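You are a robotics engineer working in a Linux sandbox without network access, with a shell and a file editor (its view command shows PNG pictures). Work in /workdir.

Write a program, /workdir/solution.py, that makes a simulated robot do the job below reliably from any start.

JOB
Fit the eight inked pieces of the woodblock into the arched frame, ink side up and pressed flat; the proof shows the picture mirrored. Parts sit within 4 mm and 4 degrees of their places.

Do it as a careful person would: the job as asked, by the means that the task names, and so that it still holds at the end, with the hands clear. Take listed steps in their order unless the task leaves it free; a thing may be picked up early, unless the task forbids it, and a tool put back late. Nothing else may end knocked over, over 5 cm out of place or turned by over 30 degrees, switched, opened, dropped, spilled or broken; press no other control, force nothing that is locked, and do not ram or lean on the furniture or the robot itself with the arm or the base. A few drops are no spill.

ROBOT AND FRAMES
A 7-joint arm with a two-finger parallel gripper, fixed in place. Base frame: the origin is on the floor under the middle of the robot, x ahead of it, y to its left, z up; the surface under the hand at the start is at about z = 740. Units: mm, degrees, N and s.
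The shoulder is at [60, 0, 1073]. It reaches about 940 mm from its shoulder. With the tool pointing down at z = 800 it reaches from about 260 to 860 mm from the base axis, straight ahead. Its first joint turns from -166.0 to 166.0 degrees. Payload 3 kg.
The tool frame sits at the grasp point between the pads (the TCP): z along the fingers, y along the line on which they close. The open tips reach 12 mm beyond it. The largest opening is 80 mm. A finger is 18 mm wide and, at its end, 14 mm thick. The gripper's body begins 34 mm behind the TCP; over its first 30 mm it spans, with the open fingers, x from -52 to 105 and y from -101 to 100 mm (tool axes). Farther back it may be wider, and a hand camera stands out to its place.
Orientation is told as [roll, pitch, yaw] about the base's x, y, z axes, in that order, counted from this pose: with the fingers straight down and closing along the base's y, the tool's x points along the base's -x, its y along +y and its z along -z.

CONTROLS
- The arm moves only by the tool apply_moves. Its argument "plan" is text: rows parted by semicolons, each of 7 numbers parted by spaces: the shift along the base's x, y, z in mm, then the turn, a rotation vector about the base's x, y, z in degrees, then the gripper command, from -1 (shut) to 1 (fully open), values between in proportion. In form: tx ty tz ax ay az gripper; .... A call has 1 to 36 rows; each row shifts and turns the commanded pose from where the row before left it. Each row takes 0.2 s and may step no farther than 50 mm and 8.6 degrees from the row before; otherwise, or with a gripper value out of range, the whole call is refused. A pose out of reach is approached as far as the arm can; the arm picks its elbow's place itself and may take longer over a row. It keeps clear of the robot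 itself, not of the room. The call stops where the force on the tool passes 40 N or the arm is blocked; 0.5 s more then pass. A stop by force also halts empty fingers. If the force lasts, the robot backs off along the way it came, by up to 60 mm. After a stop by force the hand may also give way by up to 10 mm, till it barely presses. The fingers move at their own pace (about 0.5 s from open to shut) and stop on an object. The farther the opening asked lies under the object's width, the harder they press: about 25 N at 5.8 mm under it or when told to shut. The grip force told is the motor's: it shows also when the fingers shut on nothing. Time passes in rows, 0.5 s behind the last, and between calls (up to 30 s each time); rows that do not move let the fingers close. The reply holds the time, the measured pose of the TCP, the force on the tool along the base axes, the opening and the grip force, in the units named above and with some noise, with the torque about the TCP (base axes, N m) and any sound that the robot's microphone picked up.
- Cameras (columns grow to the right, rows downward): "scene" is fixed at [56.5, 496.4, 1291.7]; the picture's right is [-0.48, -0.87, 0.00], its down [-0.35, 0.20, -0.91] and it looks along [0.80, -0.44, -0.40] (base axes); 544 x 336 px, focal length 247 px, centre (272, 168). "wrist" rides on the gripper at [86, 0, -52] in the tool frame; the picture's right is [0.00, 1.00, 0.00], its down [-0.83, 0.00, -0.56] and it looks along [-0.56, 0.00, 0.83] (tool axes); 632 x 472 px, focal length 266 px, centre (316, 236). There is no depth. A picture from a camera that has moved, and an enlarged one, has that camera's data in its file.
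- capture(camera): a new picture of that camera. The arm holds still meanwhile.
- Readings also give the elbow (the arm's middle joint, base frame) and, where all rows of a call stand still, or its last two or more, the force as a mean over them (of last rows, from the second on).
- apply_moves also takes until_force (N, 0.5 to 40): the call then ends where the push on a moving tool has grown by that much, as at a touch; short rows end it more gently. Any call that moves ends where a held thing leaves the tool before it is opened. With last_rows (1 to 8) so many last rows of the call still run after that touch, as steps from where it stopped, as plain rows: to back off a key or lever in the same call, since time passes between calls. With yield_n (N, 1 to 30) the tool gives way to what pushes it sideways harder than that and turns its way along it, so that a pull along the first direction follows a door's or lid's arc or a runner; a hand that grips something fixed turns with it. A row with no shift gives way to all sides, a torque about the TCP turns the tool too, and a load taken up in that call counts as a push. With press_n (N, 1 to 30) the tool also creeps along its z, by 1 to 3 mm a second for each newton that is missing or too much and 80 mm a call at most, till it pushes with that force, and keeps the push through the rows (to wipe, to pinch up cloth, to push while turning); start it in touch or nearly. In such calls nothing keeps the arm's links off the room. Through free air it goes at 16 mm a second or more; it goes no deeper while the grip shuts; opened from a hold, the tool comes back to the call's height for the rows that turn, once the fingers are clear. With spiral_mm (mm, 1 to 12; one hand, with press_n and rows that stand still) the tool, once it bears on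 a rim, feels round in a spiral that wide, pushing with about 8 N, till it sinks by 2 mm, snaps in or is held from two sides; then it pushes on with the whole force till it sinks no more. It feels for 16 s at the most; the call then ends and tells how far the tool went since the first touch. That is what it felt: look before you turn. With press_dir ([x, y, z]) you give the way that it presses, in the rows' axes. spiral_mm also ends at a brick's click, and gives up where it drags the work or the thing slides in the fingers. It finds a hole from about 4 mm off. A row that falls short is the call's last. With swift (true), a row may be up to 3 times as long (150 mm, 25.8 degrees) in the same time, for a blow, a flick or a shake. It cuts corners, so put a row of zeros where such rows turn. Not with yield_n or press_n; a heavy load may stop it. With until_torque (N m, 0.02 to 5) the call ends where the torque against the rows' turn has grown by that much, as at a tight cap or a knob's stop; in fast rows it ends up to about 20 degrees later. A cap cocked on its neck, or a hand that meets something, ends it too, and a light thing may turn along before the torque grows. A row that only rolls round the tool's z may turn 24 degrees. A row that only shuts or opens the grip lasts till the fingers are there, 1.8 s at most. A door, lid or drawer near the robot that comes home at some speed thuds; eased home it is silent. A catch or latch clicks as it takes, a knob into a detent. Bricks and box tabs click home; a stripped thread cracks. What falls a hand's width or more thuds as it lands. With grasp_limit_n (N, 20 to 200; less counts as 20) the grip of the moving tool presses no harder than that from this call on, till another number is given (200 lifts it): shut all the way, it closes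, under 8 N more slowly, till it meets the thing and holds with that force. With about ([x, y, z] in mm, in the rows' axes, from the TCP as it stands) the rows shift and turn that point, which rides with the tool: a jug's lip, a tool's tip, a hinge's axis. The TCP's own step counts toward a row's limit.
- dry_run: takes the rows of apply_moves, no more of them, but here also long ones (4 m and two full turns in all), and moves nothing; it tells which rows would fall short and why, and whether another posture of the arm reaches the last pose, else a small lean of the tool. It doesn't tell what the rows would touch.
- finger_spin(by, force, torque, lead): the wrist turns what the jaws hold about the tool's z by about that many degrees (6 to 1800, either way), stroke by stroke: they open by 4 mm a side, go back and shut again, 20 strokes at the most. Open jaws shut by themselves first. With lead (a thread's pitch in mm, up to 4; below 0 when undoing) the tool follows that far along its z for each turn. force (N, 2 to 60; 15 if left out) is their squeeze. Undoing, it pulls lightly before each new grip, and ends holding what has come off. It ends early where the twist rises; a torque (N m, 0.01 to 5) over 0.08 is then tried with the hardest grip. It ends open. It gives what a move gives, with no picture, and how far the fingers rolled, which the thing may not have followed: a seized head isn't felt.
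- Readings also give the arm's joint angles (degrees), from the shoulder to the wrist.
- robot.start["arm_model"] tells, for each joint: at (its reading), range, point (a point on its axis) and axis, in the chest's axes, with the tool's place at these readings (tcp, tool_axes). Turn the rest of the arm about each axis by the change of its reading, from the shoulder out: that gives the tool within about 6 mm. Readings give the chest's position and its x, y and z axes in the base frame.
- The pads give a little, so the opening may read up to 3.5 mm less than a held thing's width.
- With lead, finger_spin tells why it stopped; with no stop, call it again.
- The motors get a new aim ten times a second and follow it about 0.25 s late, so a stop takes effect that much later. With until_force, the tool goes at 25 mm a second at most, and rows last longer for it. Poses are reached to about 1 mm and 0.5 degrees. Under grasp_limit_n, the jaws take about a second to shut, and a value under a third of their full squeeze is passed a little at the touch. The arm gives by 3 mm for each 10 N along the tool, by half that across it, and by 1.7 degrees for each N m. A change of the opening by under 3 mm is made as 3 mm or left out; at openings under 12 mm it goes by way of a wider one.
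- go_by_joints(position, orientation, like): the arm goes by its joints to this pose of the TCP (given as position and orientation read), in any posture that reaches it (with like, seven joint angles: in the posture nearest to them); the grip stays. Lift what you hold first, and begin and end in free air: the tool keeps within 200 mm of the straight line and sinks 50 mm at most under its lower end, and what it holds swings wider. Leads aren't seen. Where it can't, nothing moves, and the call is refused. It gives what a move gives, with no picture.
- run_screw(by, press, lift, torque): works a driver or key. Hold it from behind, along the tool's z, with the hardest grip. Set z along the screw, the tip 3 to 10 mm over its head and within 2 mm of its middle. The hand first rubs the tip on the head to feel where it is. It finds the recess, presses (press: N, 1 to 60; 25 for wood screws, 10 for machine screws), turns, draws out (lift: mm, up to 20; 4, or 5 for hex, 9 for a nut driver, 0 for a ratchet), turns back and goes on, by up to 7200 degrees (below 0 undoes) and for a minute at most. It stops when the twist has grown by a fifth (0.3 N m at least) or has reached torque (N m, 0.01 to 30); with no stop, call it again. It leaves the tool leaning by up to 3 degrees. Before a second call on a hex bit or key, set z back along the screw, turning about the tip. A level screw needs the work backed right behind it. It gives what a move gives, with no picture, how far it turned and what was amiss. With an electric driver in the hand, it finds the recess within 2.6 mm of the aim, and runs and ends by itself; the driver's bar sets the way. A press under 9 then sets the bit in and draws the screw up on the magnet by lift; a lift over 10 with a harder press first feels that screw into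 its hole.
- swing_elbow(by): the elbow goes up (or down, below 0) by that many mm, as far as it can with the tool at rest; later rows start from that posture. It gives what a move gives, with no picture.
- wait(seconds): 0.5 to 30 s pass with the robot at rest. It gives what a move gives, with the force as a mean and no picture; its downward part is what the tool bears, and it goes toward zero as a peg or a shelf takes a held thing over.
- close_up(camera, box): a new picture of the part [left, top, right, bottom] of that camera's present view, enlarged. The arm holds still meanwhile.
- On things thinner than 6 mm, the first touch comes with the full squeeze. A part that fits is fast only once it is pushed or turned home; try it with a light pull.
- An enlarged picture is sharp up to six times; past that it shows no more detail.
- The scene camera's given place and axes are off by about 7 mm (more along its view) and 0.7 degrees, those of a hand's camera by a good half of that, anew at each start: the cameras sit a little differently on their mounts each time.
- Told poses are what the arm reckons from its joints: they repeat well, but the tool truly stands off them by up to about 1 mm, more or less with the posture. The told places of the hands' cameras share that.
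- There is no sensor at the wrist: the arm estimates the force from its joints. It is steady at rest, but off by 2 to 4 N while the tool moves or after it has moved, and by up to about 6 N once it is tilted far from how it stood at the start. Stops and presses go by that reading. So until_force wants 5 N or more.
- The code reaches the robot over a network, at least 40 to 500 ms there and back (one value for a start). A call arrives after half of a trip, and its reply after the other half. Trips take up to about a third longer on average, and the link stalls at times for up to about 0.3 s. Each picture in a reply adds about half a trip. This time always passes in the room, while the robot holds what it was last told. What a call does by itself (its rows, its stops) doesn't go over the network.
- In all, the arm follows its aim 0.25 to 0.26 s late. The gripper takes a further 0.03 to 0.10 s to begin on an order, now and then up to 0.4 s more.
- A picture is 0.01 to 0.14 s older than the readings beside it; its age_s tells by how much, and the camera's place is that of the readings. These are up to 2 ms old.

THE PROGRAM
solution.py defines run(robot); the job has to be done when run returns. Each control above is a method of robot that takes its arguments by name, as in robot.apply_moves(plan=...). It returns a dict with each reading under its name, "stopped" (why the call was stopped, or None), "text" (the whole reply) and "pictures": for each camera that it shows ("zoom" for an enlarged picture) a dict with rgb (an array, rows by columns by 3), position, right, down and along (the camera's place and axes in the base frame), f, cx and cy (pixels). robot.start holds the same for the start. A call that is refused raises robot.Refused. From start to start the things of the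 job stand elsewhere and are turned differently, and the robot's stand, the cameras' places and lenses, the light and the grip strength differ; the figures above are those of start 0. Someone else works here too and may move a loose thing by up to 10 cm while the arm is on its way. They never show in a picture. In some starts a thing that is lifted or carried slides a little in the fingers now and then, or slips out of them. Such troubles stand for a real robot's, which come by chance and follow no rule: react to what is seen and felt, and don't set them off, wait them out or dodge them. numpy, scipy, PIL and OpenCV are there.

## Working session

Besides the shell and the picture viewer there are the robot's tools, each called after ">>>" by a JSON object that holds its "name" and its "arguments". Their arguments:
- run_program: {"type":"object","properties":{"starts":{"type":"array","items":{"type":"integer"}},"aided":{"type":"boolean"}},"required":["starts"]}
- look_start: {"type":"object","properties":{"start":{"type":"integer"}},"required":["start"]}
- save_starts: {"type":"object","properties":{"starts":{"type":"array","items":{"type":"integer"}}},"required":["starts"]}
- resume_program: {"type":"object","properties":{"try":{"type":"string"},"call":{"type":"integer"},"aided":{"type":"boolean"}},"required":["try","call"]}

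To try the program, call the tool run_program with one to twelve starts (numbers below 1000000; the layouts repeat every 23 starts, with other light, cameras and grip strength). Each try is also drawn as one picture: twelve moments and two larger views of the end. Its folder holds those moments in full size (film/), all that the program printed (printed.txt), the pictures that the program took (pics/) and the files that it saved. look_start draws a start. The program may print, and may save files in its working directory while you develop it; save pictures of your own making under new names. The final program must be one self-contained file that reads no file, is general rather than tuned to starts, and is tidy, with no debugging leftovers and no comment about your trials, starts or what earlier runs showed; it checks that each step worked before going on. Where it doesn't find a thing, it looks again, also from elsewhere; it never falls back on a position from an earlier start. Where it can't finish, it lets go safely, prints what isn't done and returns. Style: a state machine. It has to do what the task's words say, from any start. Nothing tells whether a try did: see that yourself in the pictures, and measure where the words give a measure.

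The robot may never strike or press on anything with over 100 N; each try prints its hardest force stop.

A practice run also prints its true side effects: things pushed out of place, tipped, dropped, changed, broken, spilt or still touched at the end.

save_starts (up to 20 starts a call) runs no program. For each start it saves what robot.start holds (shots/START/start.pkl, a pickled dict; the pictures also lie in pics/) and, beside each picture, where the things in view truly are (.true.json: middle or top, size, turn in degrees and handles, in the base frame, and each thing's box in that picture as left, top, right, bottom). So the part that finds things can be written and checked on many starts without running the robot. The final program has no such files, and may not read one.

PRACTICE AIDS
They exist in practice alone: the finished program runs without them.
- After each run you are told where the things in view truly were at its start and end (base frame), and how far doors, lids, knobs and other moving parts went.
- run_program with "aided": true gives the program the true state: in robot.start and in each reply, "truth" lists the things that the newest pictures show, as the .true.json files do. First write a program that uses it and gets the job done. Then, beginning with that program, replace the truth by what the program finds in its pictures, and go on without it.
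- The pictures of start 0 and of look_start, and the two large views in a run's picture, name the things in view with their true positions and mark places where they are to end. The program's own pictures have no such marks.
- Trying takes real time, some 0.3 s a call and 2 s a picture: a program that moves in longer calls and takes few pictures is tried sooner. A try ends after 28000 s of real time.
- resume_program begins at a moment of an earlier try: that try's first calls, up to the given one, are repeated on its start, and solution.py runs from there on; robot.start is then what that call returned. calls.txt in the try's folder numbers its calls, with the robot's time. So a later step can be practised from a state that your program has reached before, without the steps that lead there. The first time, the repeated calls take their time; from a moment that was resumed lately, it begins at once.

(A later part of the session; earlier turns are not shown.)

```bash
cd /workdir && cat src/p4_arm.py src/p5_grasp.py
```

```text
# --------------------------------------------------------------------- the arm

DOWN = np.diag([-1.0, 1.0, -1.0])       # the tool's axes at orientation 0, 0, 0
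FULL_OPENING = 80.0
SMALLEST_STEP = np.array([1, 1, 1, 0.5, 0.5, 0.5])
WRIST_RANGE = (-104.0, 192.0)           # of the hand's heading, counted from straight outward
WRIST_BACK, WRIST_OFFSET, WRIST_REACH = 207.0, 88.0, 712.0


class Interrupted(Exception):
    """A move ended early: the hand met something, or lost what it held."""


def hand_rotation(heading, pitch=0.0):
    return turn(UP, heading) @ turn((0, 1, 0), pitch) @ DOWN


def backed_off(tool, by):
    return shifted(tool, -by * tool[:3, 2])


class Arm:
    """Moves the tool to poses, works the jaws and takes pictures."""

    def __init__(self, robot):
        self.robot, self.reading, self.jaws = robot, robot.start, FULL_OPENING
        self.shoulder = np.add(robot.start["chest position"], robot.start["arm_model"]["point"][0])
        camera = robot.start["pictures"]["wrist"]
        axes = Rotation.from_matrix(np.column_stack([camera[k] for k in ("right", "down", "along")]))
        self.mount = inverse(self.tool) @ pose_of(camera["position"], axes.as_matrix())

    @property
    def tool(self):
        spin = Rotation.from_euler("xyz", self.reading["orientation"], degrees=True)
        return pose_of(self.reading["position"], spin.as_matrix() @ DOWN)

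    @property
    def opening(self):
        return self.reading["gripper_width"]

    @property
    def push(self):
        """The upward force on the tool."""
        return self.reading["contact_force"][2]

    def polar(self, place):
        """Distance and bearing of a place from the shoulder, in plan."""
        x, y = (place - self.shoulder)[:2]
        return np.hypot(x, y), np.degrees(np.arctan2(y, x))

    def place_at(self, radius, bearing, z):
        return np.r_[self.shoulder[:2] + turn(UP, bearing)[:2, 0] * radius, z]

    def reaches(self, tool):
        """Whether the wrist can be where this pose needs it, and can turn that far."""
        x, y, z = apply(inverse(tool), self.shoulder)
        stretch = np.hypot(np.hypot(x, y) - WRIST_OFFSET, z + WRIST_BACK)
        twist = wrapped(np.degrees(np.arctan2(y, x)), WRIST_RANGE[0])
        return stretch < WRIST_REACH and twist < WRIST_RANGE[1]

    def send(self, steps, **options):
        """Runs rows of steps; tells why they were stopped, if they were."""
        jaws = 2 * self.jaws / FULL_OPENING - 1
        rows = [" ".join(f"{value:.3f}" for value in (*step, jaws)) for step in steps]
        for first in range(0, len(rows), 36):
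            self.reading = self.robot.apply_moves(plan="; ".join(rows[first:first + 36]), **options)
            if self.reading["stopped"]:
                break
        return self.reading["stopped"]

    def follow(self, *poses, pace=40.0):
        """Goes straight from pose to pose, by pace mm a row at most, and comes to rest."""
        steps, path = [], [self.tool, *poses]
        for a, b in zip(path, path[1:]):
            mm, degrees = distance(a, b)
            count = int(max(mm / pace, degrees / 8.4)) + 1
            steps += [step_between(a, b) / count] * count
        stopped = self.send([*steps, np.zeros(6)])
        if stopped:
            raise Interrupted(stopped)

    def travel(self, goal, height):
        """Goes round the base, not below a height, turning the hand the way its wrist can."""
        ends = []
        for pose in (self.tool, goal):
            radius, bearing = self.polar(pose[:3, 3])
            upright = pose[:3, :3] @ DOWN
            heading = bearing + wrapped(heading_of(upright) - bearing, np.mean(WRIST_RANGE) - 180)
            lean = Rotation.from_matrix(upright @ turn(UP, -heading)).as_rotvec()
            ends.append(np.r_[radius, bearing, max(pose[2, 3], height), heading, lean])
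        change = abs(ends[1] - ends[0])
        length = np.linalg.norm([change[0], np.radians(change[1]) * max(ends[0][0], ends[1][0]),
                                 change[2]])
        count = int(max(length / 38, np.hypot(change[3], np.degrees(np.linalg.norm(change[4:]))) / 8))
        path = [pose_of(self.place_at(*way[:3]),
                        Rotation.from_rotvec(way[4:]).as_matrix() @ hand_rotation(way[3]))
                for way in np.linspace(*ends, count + 2)]
        self.follow(*path, goal)

    def settle(self, goal):
        """Gets as near to a pose as the arm's smallest steps allow."""
        self.follow(goal, pace=15)
        for _ in range(3):
            step = np.round(step_between(self.tool, goal) / SMALLEST_STEP * 0.9) * SMALLEST_STEP
            if not step.any():
                break
            self.follow(stepped(self.tool, step))

    def feel(self, shift, force, pace=1.0):
        """Shifts the tool slowly till it meets a force; gives the length that is left."""
        goal, way = self.tool[:3, 3] + shift, unit(np.asarray(shift, float))
        count = max(1, round(np.linalg.norm(shift) / pace))
        self.send([np.r_[shift, 0, 0, 0] / count] * count, until_force=force)
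        return (goal - self.tool[:3, 3]) @ way

    def set_jaws(self, opening):
        self.jaws = float(np.clip(opening, 0, FULL_OPENING))
        self.send([np.zeros(6)] * 3)

    def viewpoint(self, target, away, twist=0.0, pitch=0.0):
        """The tool's pose that aims the camera at a target from so far away."""
        rotation = hand_rotation(self.polar(target)[1] + twist, pitch)
        return pose_of(target - rotation @ apply(self.mount, np.array([0, 0, away])), rotation)

    def look(self):
        picture = self.robot.capture(camera="wrist")["pictures"]["wrist"]
        return View(picture, self.tool, self.mount, self.opening)

    def look_closer(self, view, target, radius):
        """Enlarges the part of the present view that lies round a target."""
        height = 2 * radius * view.f / apply(inverse(view.pose), target)[2]
        size = view.size * np.clip(height / view.size[1], 1 / 6, 1)
        corner = np.clip(view.project(target) - size / 2, 0, view.size - size)
        box = [int(edge) for edge in (*corner, *(corner + size))]
        picture = self.robot.close_up(camera="wrist", box=box)["pictures"]["zoom"]
        return View(picture, self.tool, self.mount, self.opening)


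# ---------------------------------------------------------------------- grasps

JAW_ROOM = 6.0          # between each open finger and the piece


@dataclass
class Grasp:
    hold: np.ndarray        # the tool's pose in the piece's axes, once the jaws are shut
    roll: float             # how far the hand is rolled from that as it comes in
    width: float
    cost: float

    @property
    def opening(self):
        return min(self.width + 2 * JAW_ROOM, FULL_OPENING)

    def tool_at(self, piece):
        return piece @ self.hold @ pose_of(rotation=turn((1, 0, 0), self.roll))


def pinches_of(shape):
    """Where parallel pads hold an outline so that it neither turns nor squeezes out.

    Gives (cost, middle, heading, width) rows; the jaws close across the heading.
    """
    points, _ = along_outline(shape.outline, 0.25)
    headings, offsets = np.arange(-2, 182, 2), np.arange(-26, 27, 2)
    low, high = np.zeros((2, len(headings), len(offsets)))
    for i, heading in enumerate(headings):
        along, across = (points @ turn(UP, heading)[:2, :2]).T
        under = abs(along - offsets[:, None]) < FINGER_WIDTH / 2
        low[i], high[i] = np.where(under, across, 99).min(1), np.where(under, across, -99).max(1)
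    width = high - low
    pinches = []
    for i, j in np.argwhere((width[1:-1, 1:-1] > 15) & (width[1:-1, 1:-1] < FULL_OPENING - 8)) + 1:
        slips = (width[i, j] - width[i, [j - 1, j + 1]].min()) / 2
        turns = (width[i, j] - width[[i - 1, i + 1], j].min()) / np.radians(2)
        steps = max(abs(np.diff(side[i, j - 1:j + 2])).max() for side in (low, high)) / 2
        if slips < 0.25 and turns < 3 and steps < 0.5:
            middle = turn(UP, headings[i])[:2, :2] @ (offsets[j], (low[i, j] + high[i, j]) / 2)
            cost = 0.15 * abs(offsets[j]) + 0.2 * turns + 8 * slips + 4 * steps + 0.02 * width[i, j]
            pinches.append((cost, middle, headings[i], width[i, j]))
    chosen = []
    for pinch in sorted(pinches, key=lambda p: p[0]):
        if all(abs(wrapped(2 * (pinch[2] - other[2]))) > 20
               or np.linalg.norm(pinch[1] - other[1]) > 5 for other in chosen):
            chosen.append(pinch)
    return chosen


def grasps_of(shape):
    """The ways to take a piece by its walls from the ink side, the best first."""
    grasps = []
    for (cost, middle, heading, width), flip, pitch, roll, depth in itertools.product(
            pinches_of(shape), (0, 180), range(-32, 33, 8), (0, -1, 1, -2, 2), (9, 6)):
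        roll *= np.degrees(np.arctan(3 / width))
        rotation = hand_rotation(heading + flip, pitch)
        tips = np.r_[middle, 4 * abs(np.sin(np.radians(pitch))) - depth]
        hold = pose_of(tips - FINGER_TIP * rotation[:, 2], rotation)
        extra = 0.15 * abs(pitch) + 0.02 * abs(roll) * width + (9 - depth)
        grasps.append(Grasp(hold, roll, width, cost + extra))
    return sorted(grasps, key=lambda grasp: grasp.cost)


def finger_points(opening):
    """Points on the surface of both fingers, in the tool's axes."""
    section = [(0, 12), (7, 12), (14, 12), (0, 4), (15, 4), (17, -6), (27, -17), (37, -28)]
    return np.array([(x, side * (opening / 2 + y), z) for y, z in section for side in (-1, 1)
                     for x in np.linspace(-0.5, 0.5, 3) * FINGER_WIDTH])


PALM_POINTS = np.array([(x, y, PALM) for x in np.linspace(-52, 105, 8)
                        for y in np.linspace(-101, 101, 11) if x < 45 or abs(y) < 45])


def room_for(points, solids):
    """The least distance between the points and the solids."""
    return min([solid.clearance(apply(inverse(pose), points)).min() for solid, pose in solids
                if np.linalg.norm(points - pose[:3, 3], axis=1).min() < solid.radius + 40],
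               default=20.0)
```

```bash
cd /workdir && cat src/p6_job.py src/z_debug.py dev.py vw.py
```

```text
# --------------------------------------------------------------------- the job

WORK_LEVEL = 770.0      # about where things are first looked for
FREE = (10, 10, 10, 10, 10, 10)         # how far a fit may stray, see fit()
LEVEL = (10, 10, 0.5, 0.1, 0.1, 5)
APPROACH = 70.0         # the look before a grasp is taken from this far back
HOVER = THICKNESS + 5   # a piece is lined up this far over its place
TRIES = 6               # at each piece


def miss_of(shape, pose, target):
    """How far a shape's outline lies beside that of a target pose, and how far above or below."""
    corners = at_height(shape.outline, 0)
    off = apply(pose, corners) - apply(target, corners)
    return np.linalg.norm(off[:, :2], axis=1).max(), abs(off[:, 2]).max()


def hand_eye(sightings, frame):
    """The camera's mount and the frame's level pose that make (view, fit) pairs agree.

    Gives both, and the mean disagreement that is left.
    """
    corners, mount = at_height(FRAME.outline, 0), sightings[0][0].mount
    seen = [apply(inverse(view.pose) @ found.pose, corners) for view, found in sightings]

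    def poses(x):
        return (mount @ stepped(np.eye(4), x[:6]),
                pose_of(frame[:3, 3] + x[6:9], turn(UP, heading_of(frame) + x[9])))

    def misses(x):
        camera, place = poses(x)
        return np.ravel([apply(view.tool @ camera, points) - apply(place, corners)
                         for (view, _), points in zip(sightings, seen)])

    solution = optimize.least_squares(misses, np.zeros(10), loss="soft_l1", f_scale=0.4)
    return *poses(solution.x), abs(solution.fun).mean()


def press_points(shape):
    """Where to press a piece: its middle and, if it is long, near both ends."""
    spread, axes = np.linalg.eigh(moments_of(shape.outline)[2])
    grid = np.mgrid[-100:100:2, -50:50:2].reshape(2, -1).T
    grid = grid[signed_distance(shape.outline, grid) < -8]
    reach = np.sqrt(spread[1]) * np.array([0, -1.2, 1.2] if shape.radius > 55 else [0])
    return at_height([grid[np.linalg.norm(grid - r * axes[:, 1], axis=1).argmin()] for r in reach], 0)


class Job:
    """The state machine. Each state is a method that returns the next one, or None to end."""

    def __init__(self, robot):
        self.arm = Arm(robot)
        self.grasps = {name: grasps_of(shape) for name, shape in PIECES.items()}
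        self.frame = pose_of(self.arm.place_at(560, 0, WORK_LEVEL))
        self.calibrated = False
        self.loose = {}         # the poses of pieces that lie about
        self.seated = {}        # the poses of pieces in their places, in the frame's axes
        self.tries = dict.fromkeys(PIECES, 0)
        self.searches = self.inspections = self.jams = self.looks = 0
        self.name = self.grasp = None
        self.held = None        # the pose of the piece in the fingers, in the tool's axes

    def run(self):
        state = self.find_frame
        for _ in range(500):
            try:
                state = state()
            except Interrupted as reason:
                print(f"A move ended early: {reason}")
                state = self.recover
            if state is None:
                break
        self.finish()

    # ---- what is known of the scene

    @property
    def shape(self):
        return PIECES[self.name]

    @property
    def rim(self):
        return self.frame[2, 3]

    @property
    def home(self):
        return self.frame @ self.shape.home

    def block(self):
        """The frame and the seated pieces, as a rigid group."""
        return alone(FRAME) + [(PIECES[name], pose) for name, pose in self.seated.items()]

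    def block_solids(self):
        return [(shape, self.frame @ pose) for shape, pose in self.block()]

    def loose_solids(self, but=None):
        return [(PIECES[name], pose) for name, pose in self.loose.items() if name != but]

    def held_solids(self):
        return [] if self.held is None else [(self.shape, self.arm.tool @ self.held)]

    def missing(self):
        return [name for name in PIECES if name not in self.loose and name not in self.seated]

    def travel(self, goal):
        self.arm.travel(goal, self.rim + 58)

    def within_reach(self, place):
        return 230 < self.arm.polar(place)[0] < 940

    def lookouts(self, first):
        """Goes to lookouts over the table, from that over a place on; yields each view's chart."""
        bearing = self.arm.polar(self.frame[:3, 3])[1]
        for twist, radius, offsets in ((0, 600, (0, -30, 30, -60, 60)), (150, 620, (40, 0, -40)),
                                       (70, 500, (-80, -40, 0, 40, 80))):
            places = [self.arm.place_at(radius, np.clip(bearing + offset, -120, 120), self.rim - 4)
                      for offset in offsets]
            for place in [np.r_[first[:2], self.rim - 4]] + places[np.allclose(first[:2], places[0][:2]):]:
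                pull = max(0.0, self.arm.polar(place)[0] - 640)
                place = self.arm.place_at(self.arm.polar(place)[0] - pull, self.arm.polar(place)[1], place[2])
                self.travel(self.arm.viewpoint(place, 400, twist, 20))
                yield twist != 0, Chart(self.arm.look(), place, 520)

    def refit_block(self, view, slack, solids):
        """Brings the frame's pose up to date from a view; tells whether the view shows it there."""
        found = fit(self.block(), self.frame, [view], LEVEL, slack, solids)
        if found.good(0.6, 0.1):
            self.frame = pose_of([*found.pose[:2, 3], self.rim], turn(UP, heading_of(found.pose)))
        return found.good(0.6, 0.1)

    def refit_piece(self, name, pose, view, solids=(), give=FREE):
        """A piece's pose in a view, starting from about where it should be; None if it isn't."""
        best = Fit(pose)
        for slack in (2, 4, 7):
            found = fit(alone(PIECES[name]), pose, [view], give, slack, solids)
            best = max(best, found, key=lambda f: f.match)
            if best.good(0.85):
                break
        return best.pose if best.good() else None

    # ---- states: looking

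    def find_frame(self):
        self.searches += 1
        for _, chart in self.lookouts(self.frame[:3, 3]):
            for guess in chart.guesses("frame", [np.eye(4)])[:1]:
                found = recognise("frame", chart.view, guess[:3, 3], 20, self.held_solids(),
                                  self.block())
                if found and tilt_of(found.pose) < 6:
                    height = self.rim if self.calibrated else found.pose[2, 3]
                    self.frame = pose_of([*found.pose[:2, 3], height],
                                         turn(UP, heading_of(found.pose)))
                    if not self.calibrated:
                        return self.calibrate
                    return self.choose if self.held is None else self.carry
        print("The frame was not found.")
        return None

    def calibrate(self):
        """Learns how the camera sits on the hand, from views all round the frame."""
        views = []
        for twist, pitch in ((0, 34), (-75, 0), (90, 0), (170, 0)):
            self.travel(self.arm.viewpoint(self.frame[:3, 3], 230, twist, pitch))
            views.append(self.arm.look())
        frame, mount, error = self.frame, self.arm.mount, np.inf
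        for slack in (12, 5, 2):
            sightings = [(view, fit(self.block(), frame, [view], (10, 10, 10, 2, 2, 5), slack))
                         for view in views]
            sightings = [(view, found) for view, found in sightings if found.good()]
            if len(sightings) >= 3:
                mount, frame, error = hand_eye(sightings, frame)
                for view in views:
                    view.mount = mount
        if error > 0.6:
            return self.find_frame if self.searches < 5 else None
        self.frame, self.arm.mount, self.calibrated = frame, mount, True
        return self.find_pieces

    def find_pieces(self, near=None):
        self.searches += 1
        self.arm.jaws = FULL_OPENING
        for thorough, chart in self.lookouts(self.frame[:3, 3] if near is None else near):
            for name in self.missing():
                self.spot(name, chart, thorough)
            if not self.missing():
                break
        for name in self.missing():
            self.tries[name] += TRIES // 2
        return self.choose

    def spot(self, name, chart, thorough):
        """Looks closer at the patches of a chart that may be a piece, till one of them is."""
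        shape, known = PIECES[name], self.block_solids() + self.loose_solids()
        places = [place for place in chart.patches(name, shape) if self.within_reach(place)][:3]
        if thorough:
            places += [place for place in chart.patches(WALNUT, shape)
                       if self.within_reach(place) and room_for(place[None], known) > 15][:3]
        for place in places:
            view = self.arm.look_closer(chart.view, place, shape.radius + 35)
            found = recognise(name, view, place, 25, known)
            if found and -35 < found.pose[2, 3] - self.rim < 60:
                self.loose[name] = found.pose
                return

    # ---- states: picking up

    def choose(self):
        waiting = [name for name in PIECES if name not in self.seated and self.tries[name] < TRIES]
        if not waiting:
            return self.inspect
        self.name, self.grasp = min(waiting, key=lambda name: self.tries[name] // 3), None
        self.looks = self.jams = 0
        if self.name not in self.loose:
            return self.find_pieces
        self.tries[self.name] += 1
        return self.approach

    def drop_of(self, tool, opening):
        """How far over this pose the tool must stay for the fingers to clear the block."""
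        points, drop = apply(tool, finger_points(opening)), 0.0
        for solid, pose in self.block_solids():
            local = apply(inverse(pose), points)
            drop = max(drop, (0.8 - local[solid.plan_distance(local[:, :2]) < 1.5, 2]).max(initial=0))
        return drop

    def cost_of(self, grasp, piece):
        """What speaks against a grasp here and at the piece's place; infinite if it can't be done."""
        taking, placing = grasp.tool_at(piece), self.home @ grasp.hold
        if not all(map(self.arm.reaches, (taking, backed_off(taking, APPROACH), placing))):
            return np.inf
        fingers, palm = apply(taking, finger_points(grasp.opening)), apply(taking, PALM_POINTS)
        board = self.rim - FRAME_HEIGHT
        ground = min(board, apply(piece, at_height(self.shape.outline, -THICKNESS))[:, 2].min())
        headroom = min(palm[:, 2].min() - board, apply(placing, PALM_POINTS)[:, 2].min() - self.home[2, 3])
        if fingers[:, 2].min() < ground + 2 or headroom < 8:
            return np.inf
        solids = self.block_solids() + self.loose_solids(but=self.name) + [(self.shape, piece)]
        room = min(room_for(fingers, solids), room_for(palm, solids) - 4)
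        if room < 1.5:
            return np.inf
        return (grasp.cost + 0.7 * max(0, 5 - room) + 0.1 * max(0, 25 - headroom)
                + 0.15 * self.drop_of(placing, grasp.width + 8))

    def plan_grasp(self):
        """The best grasp for the piece as it lies; the one chosen before is kept if nearly as good."""
        piece = self.loose[self.name]
        best, least = None, np.inf
        if self.grasp is not None and self.cost_of(self.grasp, piece) < np.inf:
            best, least = self.grasp, self.cost_of(self.grasp, piece) - 2
        for grasp in sorted(self.grasps[self.name], key=lambda g: g.cost):
            if grasp.cost >= least:
                break
            cost = self.cost_of(grasp, piece)
            if cost < least:
                best, least = grasp, cost
        return best

    def approach(self):
        """Goes over the piece and looks whether it still lies as it did."""
        self.grasp = self.plan_grasp()
        if self.grasp is None:
            return self.choose
        self.arm.jaws = FULL_OPENING
        self.travel(backed_off(self.grasp.tool_at(self.loose[self.name]), APPROACH))
        view, before = self.arm.look(), self.loose.pop(self.name)
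        pose = self.refit_piece(self.name, before, view, self.block_solids() + self.loose_solids())
        if pose is None:
            return lambda: self.find_pieces(near=before[:3, 3])
        self.loose[self.name], grasp = pose, self.grasp
        self.looks += 1
        if self.plan_grasp() is grasp:
            return self.take
        return self.approach if self.looks < 4 else self.choose

    def take(self):
        arm, grasp = self.arm, self.grasp
        tool = grasp.tool_at(self.loose.pop(self.name))
        arm.jaws = grasp.opening
        arm.settle(backed_off(tool, 18))
        left = arm.feel(18 * tool[:3, 2], force=8, pace=2)
        if left < 3.5:
            arm.set_jaws(0)
            if abs(arm.opening + 1 - grasp.width) < 4:
                self.held = inverse(grasp.hold)
                arm.follow(shifted(arm.tool, 45 * UP), pace=15)
                return self.carry
            arm.set_jaws(grasp.opening)
        grasp.cost += 2
        arm.follow(backed_off(arm.tool, APPROACH))
        self.loose.clear()
        return lambda: self.find_pieces(near=tool[:3, 3])

    # ---- states: putting in

    def refit_held(self, view):
        pose = self.refit_piece(self.name, view.tool @ self.held, view)
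        if pose is not None:
            self.held = inverse(view.tool) @ pose
        return pose is not None

    def tool_for(self, height):
        """The tool's pose that holds the piece so far over its place."""
        return shifted(self.home, height * UP) @ inverse(self.held)

    def carry(self):
        if not self.refit_held(self.arm.look()):
            return self.recover
        self.travel(self.tool_for(HOVER + 12))
        self.looks = 0
        return self.align

    def align(self):
        """Measures piece and block in one picture, and closes the gap between them."""
        view = self.arm.look()
        self.looks += 1
        if not self.refit_held(view):
            return self.recover
        if not self.refit_block(view, 3, self.held_solids()):
            return self.find_frame if self.searches < 12 else None
        beside, above = miss_of(self.shape, view.tool @ self.held, shifted(self.home, HOVER * UP))
        if above < 2 and beside < 0.5 + 0.2 * self.looks:
            return self.lower
        if self.looks > 8:
            return self.recover
        self.arm.settle(self.tool_for(HOVER))
        return self.align

    def lower(self):
        arm, seat = self.arm, self.tool_for(0)
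        level = seat[2, 3] + self.drop_of(seat, arm.opening + 9)
        for force in (7, 14):
            left = arm.feel((level - arm.tool[2, 3]) * UP, force)
            if left < 2.5:
                return self.let_go
        self.jams += 1
        if self.jams > 2:
            return self.let_go
        arm.follow(shifted(arm.tool, (self.tool_for(HOVER)[2, 3] - arm.tool[2, 3]) * UP), pace=8)
        self.looks = 0
        return self.align

    def let_go(self):
        arm = self.arm
        arm.set_jaws(arm.opening + 9)
        self.held = None
        arm.follow(shifted(arm.tool, 25 * UP), pace=10)
        self.looks = 0
        return self.check

    def upright_over(self, place, height):
        return pose_of(place + height * UP, hand_rotation(heading_of(self.arm.tool[:3, :3] @ DOWN)))

    def check(self):
        """Looks how the piece lies: to be pressed, seated, or to be taken up again."""
        self.arm.jaws = FULL_OPENING
        self.arm.follow(self.upright_over(self.home[:3, 3], 85))
        view = self.arm.look()
        self.refit_block(view, 2, [(self.shape, self.home)])
        pose = self.refit_piece(self.name, self.home, view, self.block_solids())
        if pose is None:
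            found = recognise(self.name, view, self.home[:3, 3], 30, self.block_solids())
            if found is None:
                return self.recover
            pose = found.pose
        self.loose[self.name] = pose
        beside, above = miss_of(self.shape, pose, self.home)
        if self.looks and beside < 2.5 and above < 2:
            self.seated[self.name] = inverse(self.frame) @ self.loose.pop(self.name)
            return self.choose
        self.looks += 1
        return self.press if beside < 4 and above < 14 and self.looks < 4 else self.choose

    def press(self):
        arm, pose = self.arm, self.loose[self.name]
        arm.jaws = 0.0
        for point in sorted(apply(pose, press_points(self.shape)), key=lambda p: -p[2]):
            over = self.upright_over(point, FINGER_TIP + 4)
            arm.follow(shifted(over, 8 * UP), over)
            arm.feel((self.home[2, 3] - point[2] - 14) * UP, force=10 + 5 * self.looks)
            arm.follow(shifted(over, 8 * UP))
        return self.check

    # ---- states: trouble and the end

    def recover(self):
        """Frees the hand and looks for all loose pieces anew."""
        arm, near = self.arm, self.arm.tool[:3, 3]
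        self.held = None
        arm.set_jaws(FULL_OPENING)
        arm.follow(shifted(arm.tool, 50 * UP))
        self.loose.clear()
        return lambda: self.find_pieces(near=near)

    def inspect(self):
        """Measures every seated piece again; one that is out of place is taken up anew."""
        self.inspections += 1
        self.arm.jaws = FULL_OPENING
        self.travel(self.arm.viewpoint(self.frame[:3, 3], 190, 0, 25))
        view = self.arm.look()
        if not self.refit_block(view, 3, ()):
            return self.find_frame if self.inspections < 3 else None
        for name in list(self.seated):
            pose, shape = self.frame @ self.seated.pop(name), PIECES[name]
            pose = self.refit_piece(name, pose, view, self.block_solids())
            if pose is not None and max(miss_of(shape, pose, self.frame @ shape.home)) < 3:
                self.seated[name] = inverse(self.frame) @ pose
        done = all(name in self.seated or self.tries[name] >= TRIES for name in PIECES)
        return None if done or self.inspections > 3 else self.choose

    def finish(self):
        undone = [name for name in PIECES if name not in self.seated]
        print("Not seated: " + ", ".join(undone) if undone else "All eight pieces are seated.")


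def run(robot):
    Job(robot).run()


# ---- practice only
import pickle as _pk, time as _time
_LOG=[]; _VIEWS=[]; _TRUTH={}
def _say(*a): print(*a, flush=True)
def _f(v): return np.array2string(np.asarray(v,float),precision=2,suppress_small=True,separator=',',max_line_width=200)
class _Spy:
    def __init__(s,r): s._r=r; s.start=r.start; s.Refused=r.Refused
    def __getattr__(s,k):
        fn=getattr(s._r,k)
        def call(**kw):
            rep=fn(**kw)
            for t in rep.get('truth',None) or []: _TRUTH[t['name']]=t
            if k=='apply_moves':
                rows=np.array([[float(v) for v in r.split()] for r in kw['plan'].split(';')])
                _LOG.append(('move',rows,{a:b for a,b in kw.items() if a!='plan'},{a:b for a,b in rep.items() if a not in('pictures','truth')}))
                if rep['stopped'] or 'until_force' in kw or 'sound' in rep['text'] or 'heard' in rep['text']:
                    _say('     mv',len(rows),_f(rows[:,:3].sum(0)),kw.get('until_force'),'->',rep['position'],'F',rep['contact_force'],'w',rep['gripper_width'],rep['stopped'],[l for l in rep['text'].split('\n') if 'sound' in l or 'heard' in l] or '')
            return rep
        return call
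_View=View
class View(_View):
    def __init__(s,picture,tool,mount,opening):
        super().__init__(picture,tool,mount,opening); s.n=len(_VIEWS)
        _VIEWS.append(dict(jpg=cv2.imencode('.png',np.asarray(picture['rgb']))[1],pic={k:v for k,v in picture.items() if k!='rgb'},tool=tool,mount=mount,opening=opening,truth=dict(_TRUTH),fits=[]))
_fit=fit
def _name(sh): return [n for n,s in SHAPES.items() if s is sh][0]
def fit(parts,pose,views,give,slack,solids=(),anchor=None):
    r=_fit(parts,pose,views,give,slack,solids,anchor)
    _VIEWS[views[0].n]['fits'].append(dict(parts=[(_name(s),p) for s,p in parts],init=pose,pose=r.pose,match=r.match,seen=r.seen,give=give,slack=slack,solids=[(_name(s),p) for s,p in solids],mount=views[0].mount))
    return r
def _wrap(name):
    fn=getattr(Job,name)
    def state(self,*a,**k):
        n=len(_VIEWS); t=_time.time()
        try: nxt=fn(self,*a,**k)
        except Interrupted as e:
            _say(name,self.name,'INTERRUPTED',e); raise
        info=''
        for i in range(n,len(_VIEWS)):
            best={}
            for f in _VIEWS[i]['fits']:
                if f['match']>=best.get(f['parts'][0][0],{'match':-1})['match']: best[f['parts'][0][0]]=f
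            info+=' #%d'%i+''.join('(%s %.2f/%.2f)'%(k[:4],f['match'],f['seen']) for k,f in best.items())
        if name=='align' and self.held is not None: info+=' err '+_f(step_between(_VIEWS[-1]['tool']@self.held,shifted(self.home,HOVER*UP)))+' fr '+_f([*self.frame[:2,3],heading_of(self.frame)])
        if name=='carry' and self.held is not None: info+=' inhand '+_f(step_between(inverse(self.grasp.hold),self.held))+' w %.1f'%self.arm.opening
        if name=='approach' and self.grasp is not None and self.name in self.loose:
            g=self.grasp; P=self.loose[self.name]
            info+=' piece %s tilt %.0f r %.0f grasp %s hd %.0f lean %.0f roll %.0f w %.0f c %.1f'%(_f(P[:3,3]),tilt_of(P),self.arm.polar(P[:3,3])[0],_f(g.hold[:3,3]),heading_of(g.hold[:3,:3]@DOWN),tilt_of(g.hold[:3,:3]@DOWN),g.roll,g.width,self.cost_of(g,P))
        if name=='check':
            P=self.loose.get(self.name, self.frame@self.seated[self.name] if self.name in self.seated else None)
            if P is not None: info+=' off '+_f(step_between(self.shape.home,inverse(self.frame)@P))
        if name=='calibrate': info+=' frame '+_f(self.frame[:3,3])+' mount '+_f(self.arm.mount[:3,3])
        if name=='inspect': info+='\n   '+'\n   '.join(n+_f(step_between(PIECES[n].home,p)) for n,p in self.seated.items())
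        if name!='choose' or nxt!=self.approach: _say('[%.0f] %s %s -> %s%s'%(self.arm.reading['time_s'],name,self.name,getattr(nxt,'__name__',None),info))
        return nxt
    state.__name__=name
    setattr(Job,name,state)
for _n in [n for n,f in list(vars(Job).items()) if callable(f) and n in STATES_DEBUG]: _wrap(_n)
def run(robot):
    import sys, io
    out=sys.stdout; sys.stdout=open('trace.txt','w'); t=_time.time()
    try:
        job=Job(_Spy(robot)); job.run()
    except Exception:
        import traceback; traceback.print_exc(file=sys.stdout); traceback.print_exc(file=out)
    finally:
        sys.stdout.close(); sys.stdout=out
        _pk.dump((_LOG,_VIEWS),open('log.pkl','wb'))
    print('seated',len(job.seated),'tries',list(job.tries.values()),'pics',len(_VIEWS),'real %.0f'%(_time.time()-t))
import sys,pickle,glob,time
for f in sorted(glob.glob('/workdir/src/p[1-9]_*.py')): exec(compile(open(f).read(),f,'exec'))
np.set_printoptions(precision=2,suppress=True,linewidth=200)
R0=np.diag([-1.,1.,-1.])
MOUNT0=pose_of([86,0,-52],np.array([[0,1,0],[-.827,0,-.5622],[-.5622,0,.827]]).T)
def mkview(pose,pic,mount=MOUNT0):
    Rc=Rotation.from_matrix(np.c_[pic['right'],pic['down'],pic['along']]).as_matrix()
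    return View(pic,pose_of(pose['position'],Rc@MOUNT0[:3,:3].T),mount,pose['gripper_width'])
def truth_pose(t):
    n=t['name']; sh=FRAME if 'frame' in n else PIECES[n[:-6]]
    c=(sh.outline.min(0)+sh.outline.max(0))/2
    return pose_of(t['centre'],turn(UP,t['yaw']))@pose_of([-c[0],-c[1],sh.height/2])
def draw(view,items,scale=1,gain=1.2,solids=()):
    im=cv2.resize(np.clip(view.rgb[:,:,::-1]*gain,0,255).astype('u1'),None,fx=scale,fy=scale,interpolation=cv2.INTER_CUBIC)
    for sh,pose in items:
        pr=EdgeProbe(view,sh,pose,solids)
        if not len(pr.points): continue
        off,found=pr.by_gradient(2.5)
        for p,o,f,mm in zip(pr.pixels,off,found,pr.mm_per_px):
            cv2.circle(im,tuple(np.round((p+.5)*scale-.5).astype(int)),max(1,int(scale*.6)),(0,255,0) if f and abs(o)<max(.8,.25/mm) else (255,0,255),-1)
    return im
def sheet(l,n,name,size=None):
    l=[cv2.resize(i,size,interpolation=cv2.INTER_AREA) if size else i for i in l]
    while len(l)%n: l.append(np.zeros_like(l[0]))
    cv2.imwrite('/workdir/v/'+name,np.vstack([np.hstack(l[i:i+n]) for i in range(0,len(l),n)]))
def scatter(sets,xr,yr,size=600):
    im=np.full((size,size,3),255,'u1')
    f=lambda x,y:(int((x-xr[0])/(xr[1]-xr[0])*size),int(size-(y-yr[0])/(yr[1]-yr[0])*size))
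    for t in np.arange(-3,6,.5):
        cv2.line(im,f(t,yr[0]),f(t,yr[1]),(200,200,200) if t else (0,0,0)); cv2.line(im,f(xr[0],t),f(xr[1],t),(200,200,200) if t else (0,0,0))
    for pts,c in sets:
        for x,y in pts: cv2.circle(im,f(x,y),2,c,-1)
    return im
BGR={'street':(0,0,0),'gabled house':(0,0,255),'tree':(0,160,0),'stepped house':(0,210,210),'low house':(160,0,120),'day sky':(255,80,0),'evening sky':(200,120,255),'sun':(0,140,255),'side':(20,60,110),'wood':(200,200,0)}
def load(run):
    log,V=pickle.load(open(f'/workdir/runs/{run}/log.pkl','rb')); return log,V
def view_of(d):
    pic=dict(d['pic'],rgb=cv2.imdecode(d['jpg'],1))
    return View(pic,d['tool'],d['fits'][-1]['mount'] if d['fits'] else d['mount'],d['opening'])
def draw_probes(view,placed,solids=(),im=None,scale=1.5,gain=1.2):
    if im is None: im=cv2.resize(np.clip(view.rgb[:,:,::-1]*gain,0,255).astype('u1'),None,fx=scale,fy=scale,interpolation=cv2.INTER_CUBIC)
    for i,(sh,pose) in enumerate(placed):
        pr=EdgeProbe(view,sh,pose,[*solids,*placed[:i],*placed[i+1:]])
        if not len(pr.points): continue
        off,found=pr.by_gradient(2.5)
        for p,o,f,mm in zip(pr.pixels,off,found,pr.mm_per_px):
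            cv2.circle(im,tuple(np.round((p+.5)*scale-.5).astype(int)),1,(0,255,0) if f and abs(o)<max(.8,.25/mm) else (255,0,255) if f else (255,255,0),-1)
    return im
def show(d,scale=1.5,only=None):
    v=view_of(d); best={}
    for f in d['fits']:
        if f['match']>=best.get(f['parts'][0][0],{'match':-1})['match']: best[f['parts'][0][0]]=f
    im=draw_probes(v,[],scale=scale)
    for k,f in best.items():
        if only and k!=only: continue
        draw_probes(v,[(SHAPES[n],f['pose']@p) for n,p in f['parts']],[(SHAPES[n],p) for n,p in f['solids']],im,scale)
    return im
from dev import *
ims=[]; run=None
for a in sys.argv[1:]:
    if '_' in a: log,V=load(a)
    else: ims.append(show(V[int(a)],1.5))
n=2 if len(ims)<=4 else 3
sheet(ims,min(n,len(ims)),'a.png',None if n==2 else (632,472))
```

```bash
cd /workdir && cat runs/008_start12/trace.txt | cut -c1-260 | head -150
```

```text
[3] find_frame None -> calibrate #0(fram 0.99/1.00)
[21] calibrate None -> find_pieces #1(fram 0.97/0.97) #2(fram 0.94/0.98) #3(fram 0.98/1.00) #4(fram 0.85/0.99) frame [567.76, 49.89,772.11] mount [ 89.33, -2.3 ,-54.51]
[42] find_pieces None -> choose #5 #6(stre 0.59/0.99) #7 #8(gabl 0.98/1.00) #9(tree 0.89/1.00) #10(step 0.97/0.99) #11(low  0.96/1.00) #12(day  0.24/0.80) #13(even 0.96/0.97) #14(sun 0.93/0.97) #15 #16(stre 0.76/1.00) #17(day  0.98/0.71)
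[51] approach street -> <lambda> #18(stre 0.63/0.99)
[54] find_pieces street -> choose #19 #20(stre 0.87/1.00)
[59] approach street -> take #21(stre 0.92/0.99) piece [499.45,309.09,773.52] tilt 1 r 537 grasp [-22. , -1.8,  3. ] hd 0 lean 0 roll 0 w 20 c 0.1
     mv 9 [  0.16,  0.13,-18.  ] 8 -> [500.0, 287.4, 776.7] F [0.5, 0.2, 2.6] w 32.5 None 
[68] take street -> carry
[75] carry street -> align #22(stre 0.97/0.40) inhand [-0.09, 0.04,-0.33,-1.2 , 0.17, 0.1 ] w 19.5
[76] align street -> align #23(stre 0.97/0.40)(fram 0.70/0.64) err [ -0.02,  0.99,-12.81,  0.14,  0.5 , -0.42] fr [568.1 , 51.14,-89.63]
[76] align street -> lower #24(stre 0.96/0.40)(fram 0.69/0.54) err [ 0.33, 0.01,-0.09, 0.12, 0.02, 0.03] fr [568.17, 51.13,-89.56]
     mv 27 [  0.  ,  0.  ,-27.05] 7 -> [507.4, 67.8, 786.2] F [-0.8, -0.6, 2.3] w 19.5 None 
[83] lower street -> let_go
[86] let_go street -> check
[88] check street -> press #25(fram 0.80/0.75)(stre 0.85/0.86) off [ 0.21,-0.04, 0.2 ,-7.95,-0.63, 0.02]
     mv 15 [  0.  ,  0.  ,-14.68] 15 -> [512.3, -24.4, 795.2] F [0.2, -0.7, 2.3] w 0.0 stopped in row 12: the force on the tool changed by as much as was asked; the commanded pose now lies on the row's line, as far along as the tool got 
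     mv 14 [  0. ,  0. ,-14.2] 15 -> [509.4, 45.6, 795.4] F [0.0, -0.4, 1.3] w 0.0 stopped in row 12: the force on the tool changed by as much as was asked; the commanded pose now lies on the row's line, as far along as the tool got 
     mv 14 [  0.  ,  0.  ,-13.71] 15 -> [506.5, 115.8, 795.1] F [-0.1, 0.4, 1.4] w 0.0 stopped in row 11: the force on the tool changed by as much as was asked; the commanded pose now lies on the row's line, as far along as the tool got 
[107] press street -> check
[109] check street -> press #26(fram 0.79/0.75)(stre 0.82/0.95) off [-0.01, 0.07, 0.43,-6.46,-0.75,-0.02]
     mv 15 [  0.  ,  0.  ,-15.12] 20 -> [511.8, -24.5, 795.1] F [1.4, 0.3, 0.6] w 0.0 stopped in row 14: the force on the tool changed by as much as was asked; the commanded pose now lies on the row's line, as far along as the tool got 
     mv 14 [  0.  ,  0.  ,-14.43] 20 -> [509.9, 44.7, 795.2] F [-0.9, -0.1, 2.6] w 0.0 stopped in row 13: the force on the tool changed by as much as was asked; the commanded pose now lies on the row's line, as far along as the tool got 
     mv 14 [  0.  ,  0.  ,-13.75] 20 -> [508.0, 115.1, 795.3] F [0.4, 0.2, 3.1] w 0.0 stopped in row 12: the force on the tool changed by as much as was asked; the commanded pose now lies on the row's line, as far along as the tool got 
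[129] press street -> check
[131] check street -> choose #27(fram 0.80/0.74)(stre 0.86/0.99) off [ 0.16, 0.38,-1.01, 0.5 ,-0.28,-0.09]
[137] approach gabled house -> take #28(gabl 0.99/1.00) piece [586.81,337.23,773.76] tilt 0 r 625 grasp [-0.25, 0.  , 3.  ] hd -90 lean 0 roll 0 w 47 c -2.8
     mv 9 [  0.07,  0.13,-18.  ] 8 -> [587.9, 337.3, 776.4] F [-0.1, -1.4, 2.1] w 59.0 None 
[147] take gabled house -> carry
[152] carry gabled house -> align #29(gabl 0.98/0.75) inhand [-0.11, 0.15,-0.9 , 0.23, 0.15,-0.06] w 46.4
[156] align gabled house -> align #30(gabl 0.98/0.75)(fram 0.69/0.40) err [  1.28, -0.16,-11.42, -0.24, -0.19,  0.5 ] fr [569.51, 50.17,-89.47]
[156] align gabled house -> lower #31(gabl 0.99/0.75)(fram 0.71/0.31) err [ 0.28,-0.22, 0.02,-0.26,-0.25,-0.06] fr [569.45, 50.21,-89.51]
     mv 27 [  0.  ,  0.  ,-26.97] 7 -> [552.6, 126.1, 785.9] F [-0.2, 0.3, 2.2] w 46.4 None 
[163] lower gabled house -> let_go
[166] let_go gabled house -> check
[168] check gabled house -> press #32(fram 0.73/0.77)(gabl 0.96/1.00) off [-0.21,-0.51,-0.97,-0.68, 0.11, 0.05]
     mv 13 [  0.  ,  0.  ,-13.03] 15 -> [552.2, 126.1, 795.2] F [-0.8, -2.3, 1.6] w 0.0 stopped in row 10: the force on the tool changed by as much as was asked; the commanded pose now lies on the row's line, as far along as the tool got 
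[174] press gabled house -> check
[176] check gabled house -> choose #33(fram 0.72/0.77)(gabl 0.96/1.00) off [-0.2 ,-0.38,-0.84,-0.68, 0.13, 0.  ]
[179] approach tree -> approach #34(tree 0.93/1.00) piece [429.69,-44.45,762.07] tilt 0 r 372 grasp [-0.31, 0.  , 3.  ] hd 90 lean 0 roll 0 w 53 c inf
[186] approach tree -> take #35(tree 0.95/1.00) piece [428.68,-44.42,762.22] tilt 0 r 371 grasp [-0.31, 0.  , 3.  ] hd -90 lean 0 roll 0 w 53 c -2.7
     mv 9 [  0.1 , -0.04,-18.  ] 8 -> [428.3, -44.5, 765.1] F [0.8, -0.6, 2.5] w 65.7 None 
[194] take tree -> carry
[201] carry tree -> align #36(tree 0.83/0.77) inhand [ 0.01, 0.14,-0.29,-0.24, 0.2 , 0.06] w 52.5
[205] align tree -> align #37(tree 0.98/0.77)(fram 0.62/0.39) err [ -0.28, -0.13,-11.91, -0.2 , -0.04, -0.02] fr [568.08, 50.45,-89.37]
[205] align tree -> lower #38(tree 0.98/0.77)(fram 0.65/0.34) err [ 0.1 ,-0.43, 0.36,-0.1 ,-0.  ,-0.13] fr [568.33, 49.61,-89.56]
     mv 27 [  0.  ,  0.  ,-26.65] 7 -> [558.2, -23.4, 786.6] F [-0.4, -0.2, 2.1] w 52.5 None 
[212] lower tree -> let_go
[216] let_go tree -> check
[217] check tree -> press #39(fram 0.78/0.78)(tree 0.96/1.00) off [ 0.39,-0.23,-0.7 ,-0.5 , 0.16,-0.04]
     mv 13 [  0. ,  0. ,-13.3] 15 -> [557.9, -24.2, 795.4] F [0.0, -1.0, 1.6] w 0.0 stopped in row 11: the force on the tool changed by as much as was asked; the commanded pose now lies on the row's line, as far along as the tool got 
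[224] press tree -> check
[225] check tree -> choose #40(fram 0.77/0.78)(tree 0.97/1.00) off [ 0.43,-0.19,-0.85,-0.48, 0.15,-0.07]
[231] approach stepped house -> take #41(step 1.00/0.99) piece [ 581.84,-208.62, 774.1 ] tilt 0 r 562 grasp [ 0.,-0., 3.] hd -90 lean 0 roll 0 w 45 c -1.4
     mv 9 [  0.09,  0.08,-18.  ] 8 -> [582.1, -208.4, 777.2] F [0.2, -0.8, 1.3] w 56.9 None 
[239] take stepped house -> carry
[245] carry stepped house -> align #42(step 1.00/0.78) inhand [ 0.43, 0.17,-0.23, 0.04, 0.13,-0.21] w 44.3
[247] align stepped house -> align #43(step 0.96/0.78)(fram 0.87/0.55) err [  0.69,  0.58,-12.15, -0.13,  0.23,  0.24] fr [569.17, 50.44,-89.44]
[247] align stepped house -> lower #44(step 0.98/0.78)(fram 0.88/0.48) err [ 0.3 ,-0.31,-0.14, 0.19,-0.06,-0.26] fr [568.98, 50.14,-89.44]
     mv 18 [  0.  ,  0.  ,-17.89] 7 -> [555.8, 79.4, 795.6] F [-1.5, 2.1, 1.4] w 44.3 None 
[252] lower stepped house -> let_go
[255] let_go stepped house -> check
[257] check stepped house -> press #45(fram 0.79/0.82)(step 0.99/0.99) off [-0.09,-0.24,-0.54,-0.31, 0.03, 0.1 ]
     mv 13 [  0.  ,  0.  ,-13.46] 15 -> [555.1, 78.8, 795.4] F [1.9, -0.4, 1.5] w 0.0 stopped in row 11: the force on the tool changed by as much as was asked; the commanded pose now lies on the row's line, as far along as the tool got 
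[263] press stepped house -> check
[265] check stepped house -> choose #46(fram 0.83/0.80)(step 0.99/0.99) off [-0.54,-0.03,-0.63,-0.21,-0.4 , 0.14]
[272] approach low house -> take #47(low  0.99/1.00) piece [587.54,217.64,774.09] tilt 0 r 571 grasp [ 0.65,-6.  , 3.  ] hd 90 lean 0 roll 0 w 51 c 0.7
     mv 9 [  0.07, -0.11,-18.  ] 8 -> [580.3, 218.7, 777.3] F [0.0, -1.2, 3.0] w 63.0 None 
[283] take low house -> carry
[286] carry low house -> align #48(low  0.91/0.73) inhand [-0.61, 0.27, 0.01, 0.31, 0.31,-0.43] w 50.4
[290] align low house -> align #49(low  0.88/0.73)(fram 0.90/0.62) err [ -2.07, -0.15,-12.48, -0.01,  0.08,  0.18] fr [567.36, 50.23,-89.52]
[290] align low house -> lower #50(low  0.83/0.73)(fram 0.84/0.58) err [-0.13, 0.23, 0.09,-0.09, 0.03, 0.11] fr [567.26, 50.39,-89.51]
     mv 17 [  0.  ,  0.  ,-17.43] 7 -> [541.1, 29.3, 796.7] F [-0.7, -1.8, 1.7] w 50.4 None 
[295] lower low house -> let_go
[298] let_go low house -> check
[300] check low house -> press #51(fram 0.85/0.84)(low  0.97/0.86) off [-0.96,-1.05, 0.63,-1.15,-0.48,-0.03]
     mv 15 [  0.  ,  0.  ,-14.64] 15 -> [546.8, 30.9, 795.3] F [-0.8, 0.3, 1.2] w 0.0 stopped in row 12: the force on the tool changed by as much as was asked; the commanded pose now lies on the row's line, as far along as the tool got 
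[307] press low house -> check
[308] check low house -> choose #52(fram 0.88/0.84)(low  0.99/0.86) off [-1.  ,-0.97, 0.63,-0.9 ,-0.68,-0.03]
[312] approach day sky -> take #53(day  0.96/0.96) piece [720.7 ,291.01,773.85] tilt 0 r 722 grasp [ 0.48,-1.67, 3.  ] hd 16 lean 0 roll 0 w 49 c 2.3
     mv 9 [  0.07, -0.04,-18.  ] 8 -> [721.6, 289.2, 776.4] F [-0.2, -0.8, 1.5] w 60.1 None 
[322] take day sky -> carry
[327] carry day sky -> align #54(day  0.97/0.63) inhand [-0.  ,-0.05,-0.8 ,-0.18, 0.19, 0.09] w 47.5
[329] align day sky -> align #55(day  0.95/0.63)(fram 0.66/0.45) err [  1.62,  0.63,-11.82,  0.01, -0.03, -0.02] fr [568.29, 50.45,-89.63]
[329] align day sky -> lower #56(day  0.95/0.63)(fram 0.66/0.41) err [ 0.2 ,-0.15,-0.15,-0.  ,-0.01,-0.07] fr [568.6 , 50.16,-89.58]
     mv 17 [  0.  ,  0.  ,-17.39] 7 -> [610.2, 94.5, 796.3] F [-1.5, -1.5, 0.3] w 47.5 None 
[334] lower day sky -> let_go
[337] let_go day sky -> check
[339] check day sky -> press #57(fram 0.73/0.67)(day  0.82/0.89) off [-0.17, 0.28,-0.79,-0.11,-0.22, 0.01]
     mv 13 [  0.  ,  0.  ,-13.34] 15 -> [622.1, 56.9, 795.3] F [-0.7, -0.1, 2.5] w 0.0 stopped in row 12: the force on the tool changed by as much as was asked; the commanded pose now lies on the row's line, as far along as the tool got 
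     mv 13 [  0.  ,  0.  ,-13.21] 15 -> [611.4, 95.7, 795.3] F [-0.8, -2.1, 1.9] w 0.0 stopped in row 13: the force on the tool changed by as much as was asked; the commanded pose now lies on the row's line, as far along as the tool got 
     mv 13 [  0.  ,  0.  ,-13.08] 15 -> [600.6, 133.6, 795.3] F [0.3, -0.8, 1.1] w 0.0 stopped in row 12: the force on the tool changed by as much as was asked; the commanded pose now lies on the row's line, as far along as the tool got 
[358] press day sky -> check
[360] check day sky -> choose #58(fram 0.72/0.66)(day  0.81/0.88) off [-0.25, 0.54,-0.77, 0.01,-0.04,-0.  ]
[367] approach evening sky -> take #59(even 0.97/0.98) piece [759.29, 10.65,774.15] tilt 0 r 699 grasp [10.39,-8.02, 3.  ] hd 102 lean 0 roll 0 w 56 c -0.0
     mv 9 [ -0.02,  0.08,-18.  ] 8 -> [772.2, 11.9, 777.5] F [-0.3, -0.9, 0.5] w 68.0 None 
[380] take evening sky -> carry
     mv 20 [-166.8 , -34.64,   4.07] None -> [692.5, -7.7, 830.3] F [0.5, -0.3, 0.2] w 0.0 stopped in row 10: the held thing left the tool; the commanded pose is now the measured one 
carry evening sky INTERRUPTED stopped in row 10: the held thing left the tool; the commanded pose is now the measured one
A move ended early: stopped in row 10: the held thing left the tool; the commanded pose is now the measured one
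[386] recover evening sky -> <lambda>
[390] find_pieces evening sky -> choose #61 #62(even 0.95/1.00) #63(sun 0.95/1.00)
[396] approach evening sky -> take #64(even 0.98/0.98) piece [699.74,  2.19,774.04] tilt 0 r 640 grasp [10.39,-8.02, 3.  ] hd 102 lean 0 roll 0 w 56 c -0.0
     mv 9 [  0.04,  0.13,-18.  ] 8 -> [708.7, -7.6, 776.5] F [0.8, -0.9, 1.0] w 68.0 None 
[406] take evening sky -> carry
[411] carry evening sky -> align #65(even 0.87/0.62) inhand [ 0.3 , 0.25,-0.36,-0.02, 0.48,-0.71] w 55.2
[413] align evening sky -> align #66(even 0.90/0.62)(fram 0.70/0.43) err [ -1.71, -0.75,-12.25, -0.19,  0.05,  0.13] fr [566.06, 48.97,-89.01]
[415] align evening sky -> align #67(even 0.89/0.62)(fram 0.73/0.37) err [ 0.81, 0.19, 0.3 , 0.22,-0.01,-0.14] fr [566.8 , 49.4 ,-89.42]
[415] align evening sky -> lower #68(even 0.90/0.62)(fram 0.73/0.36) err [-0.18, 0.12, 0.19, 0.22,-0.01,-0.17] fr [567.  , 49.4 ,-89.52]
     mv 27 [  0.  ,  0.  ,-26.87] 7 -> [604.6, -23.3, 786.8] F [-1.0, -0.3, 1.2] w 55.2 None 
[422] lower evening sky -> let_go
[425] let_go evening sky -> check
[426] check evening sky -> press #69(fram 0.80/0.61)(even 0.98/0.87) off [-0.24, 0.5 ,-0.53, 0.36,-0.42,-0.05]
     mv 13 [  0.  ,  0.  ,-13.47] 15 -> [612.9, -12.5, 795.3] F [-1.1, -0.1, 1.4] w 0.0 stopped in row 11: the force on the tool changed by as much as was asked; the commanded pose now lies on the row's line, as far along as the tool got 
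[433] press evening sky -> check
[435] check evening sky -> choose #70(fram 0.81/0.61)(even 0.98/0.87) off [-0.37, 0.42,-0.48, 0.33,-0.46, 0.07]
[439] approach sun -> take #71(sun 0.97/0.99) piece [ 487.78,-305.43, 774.37] tilt 0 r 526 grasp [0.  ,4.07,3.  ] hd 180 lean 0 roll 0 w 42 c 0.7
     mv 9 [  0.04,  0.04,-18.  ] 8 -> [487.5, -309.3, 777.3] F [-0.9, -0.6, 1.2] w 54.0 None 
[449] take sun -> carry
[453] carry sun -> align #72(sun 0.97/0.70) inhand [-0.36, 0.15, 0.14,-0.11, 0.15,-0.03] w 41.4
[456] align sun -> align #73(sun 0.92/0.70)(fram 0.75/0.46) err [  1.6 , -0.33,-12.27,  0.12, -0.46,  0.1 ] fr [568.21, 49.13,-89.44]
[456] align sun -> lower #74(sun 0.94/0.70)(fram 0.70/0.42) err [ 0.15, 0.11,-0.29, 0.01, 0.13, 0.21] fr [568.09, 49.08,-89.44]
     mv 17 [  0. ,  0. ,-16.8] 7 -> [600.6, 28.7, 797.4] F [0.1, 0.5, -0.4] w 41.4 None 
[462] lower sun -> let_go
[465] let_go sun -> check
[466] check sun -> press #75(fram 0.72/0.72)(sun 0.93/0.80) off [ 0.61, 0.84,-0.29, 0.2 ,-0.03,-0.9 ]
     mv 14 [  0.  ,  0.  ,-13.72] 15 -> [597.5, 28.6, 795.5] F [-0.7, -1.4, 1.2] w 0.0 stopped in row 12: the force on the tool changed by as much as was asked; the commanded pose now lies on the row's line, as far along as the tool got 
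[473] press sun -> check
[475] check sun -> choose #76(fram 0.72/0.73)(sun 0.90/0.80) off [ 0.68, 0.97,-0.16, 0.14, 0.14,-0.78]
[475] choose sun -> inspect
[479] inspect sun -> choose #77(fram 0.84/0.73)(stre 0.86/0.67)(gabl 0.97/0.89)(tree 0.95/0.86)(step 0.96/0.88)(low  0.94/1.00)(day  0.79/0.73)(even 0.91/0.78)(sun 0.94/0.88)
   street[ 0.01, 0.3 ,-0.7 ,-3.86,-0.26, 0.09]
   gabled house[-0.22,-0.51,-1.17, 0.56, 1.25,-0.13]
   stepped house[-0.59,-0.19,-0.71, 0.22,-0.56,-0.02]
   low house[-1.22,-0.09, 0.34,-2.09,-2.81, 0.  ]
   day sky[ 0.45, 0.14, 0.43, 0.04, 0.  ,-0.17]
   evening sky[-0.05, 0.68,-0.63,-0.  , 0.53, 0.19]
   sun[ 0.34, 1.03,-0.38, 0.71,-0.18,-0.64]
[479] choose tree -> find_pieces
[483] find_pieces tree -> choose #78 #79(tree 0.94/0.81)
[483] approach tree -> choose
[483] approach tree -> choose
[483] approach tree -> choose
[483] approach tree -> choose
[483] approach tree -> choose
[483] choose tree -> inspect
[498] inspect tree -> None #80(fram 0.91/0.75)(stre 0.88/0.78)(gabl 0.98/0.88)(step 0.97/0.80)(low  0.92/1.00)(day  0.79/0.73)(even 0.91/0.78)(sun 0.95/0.87)
   street[-0.59, 0.33,-0.54,-3.62,-0.9 , 0.16]
   gabled house[-0.22,-0.52,-1.17, 0.54, 1.28,-0.1 ]
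   stepped house[-0.59,-0.21,-0.75, 0.42,-0.46,-0.03]
   low house[-1.21,-0.07, 0.31,-2.38,-2.74,-0.01]
```

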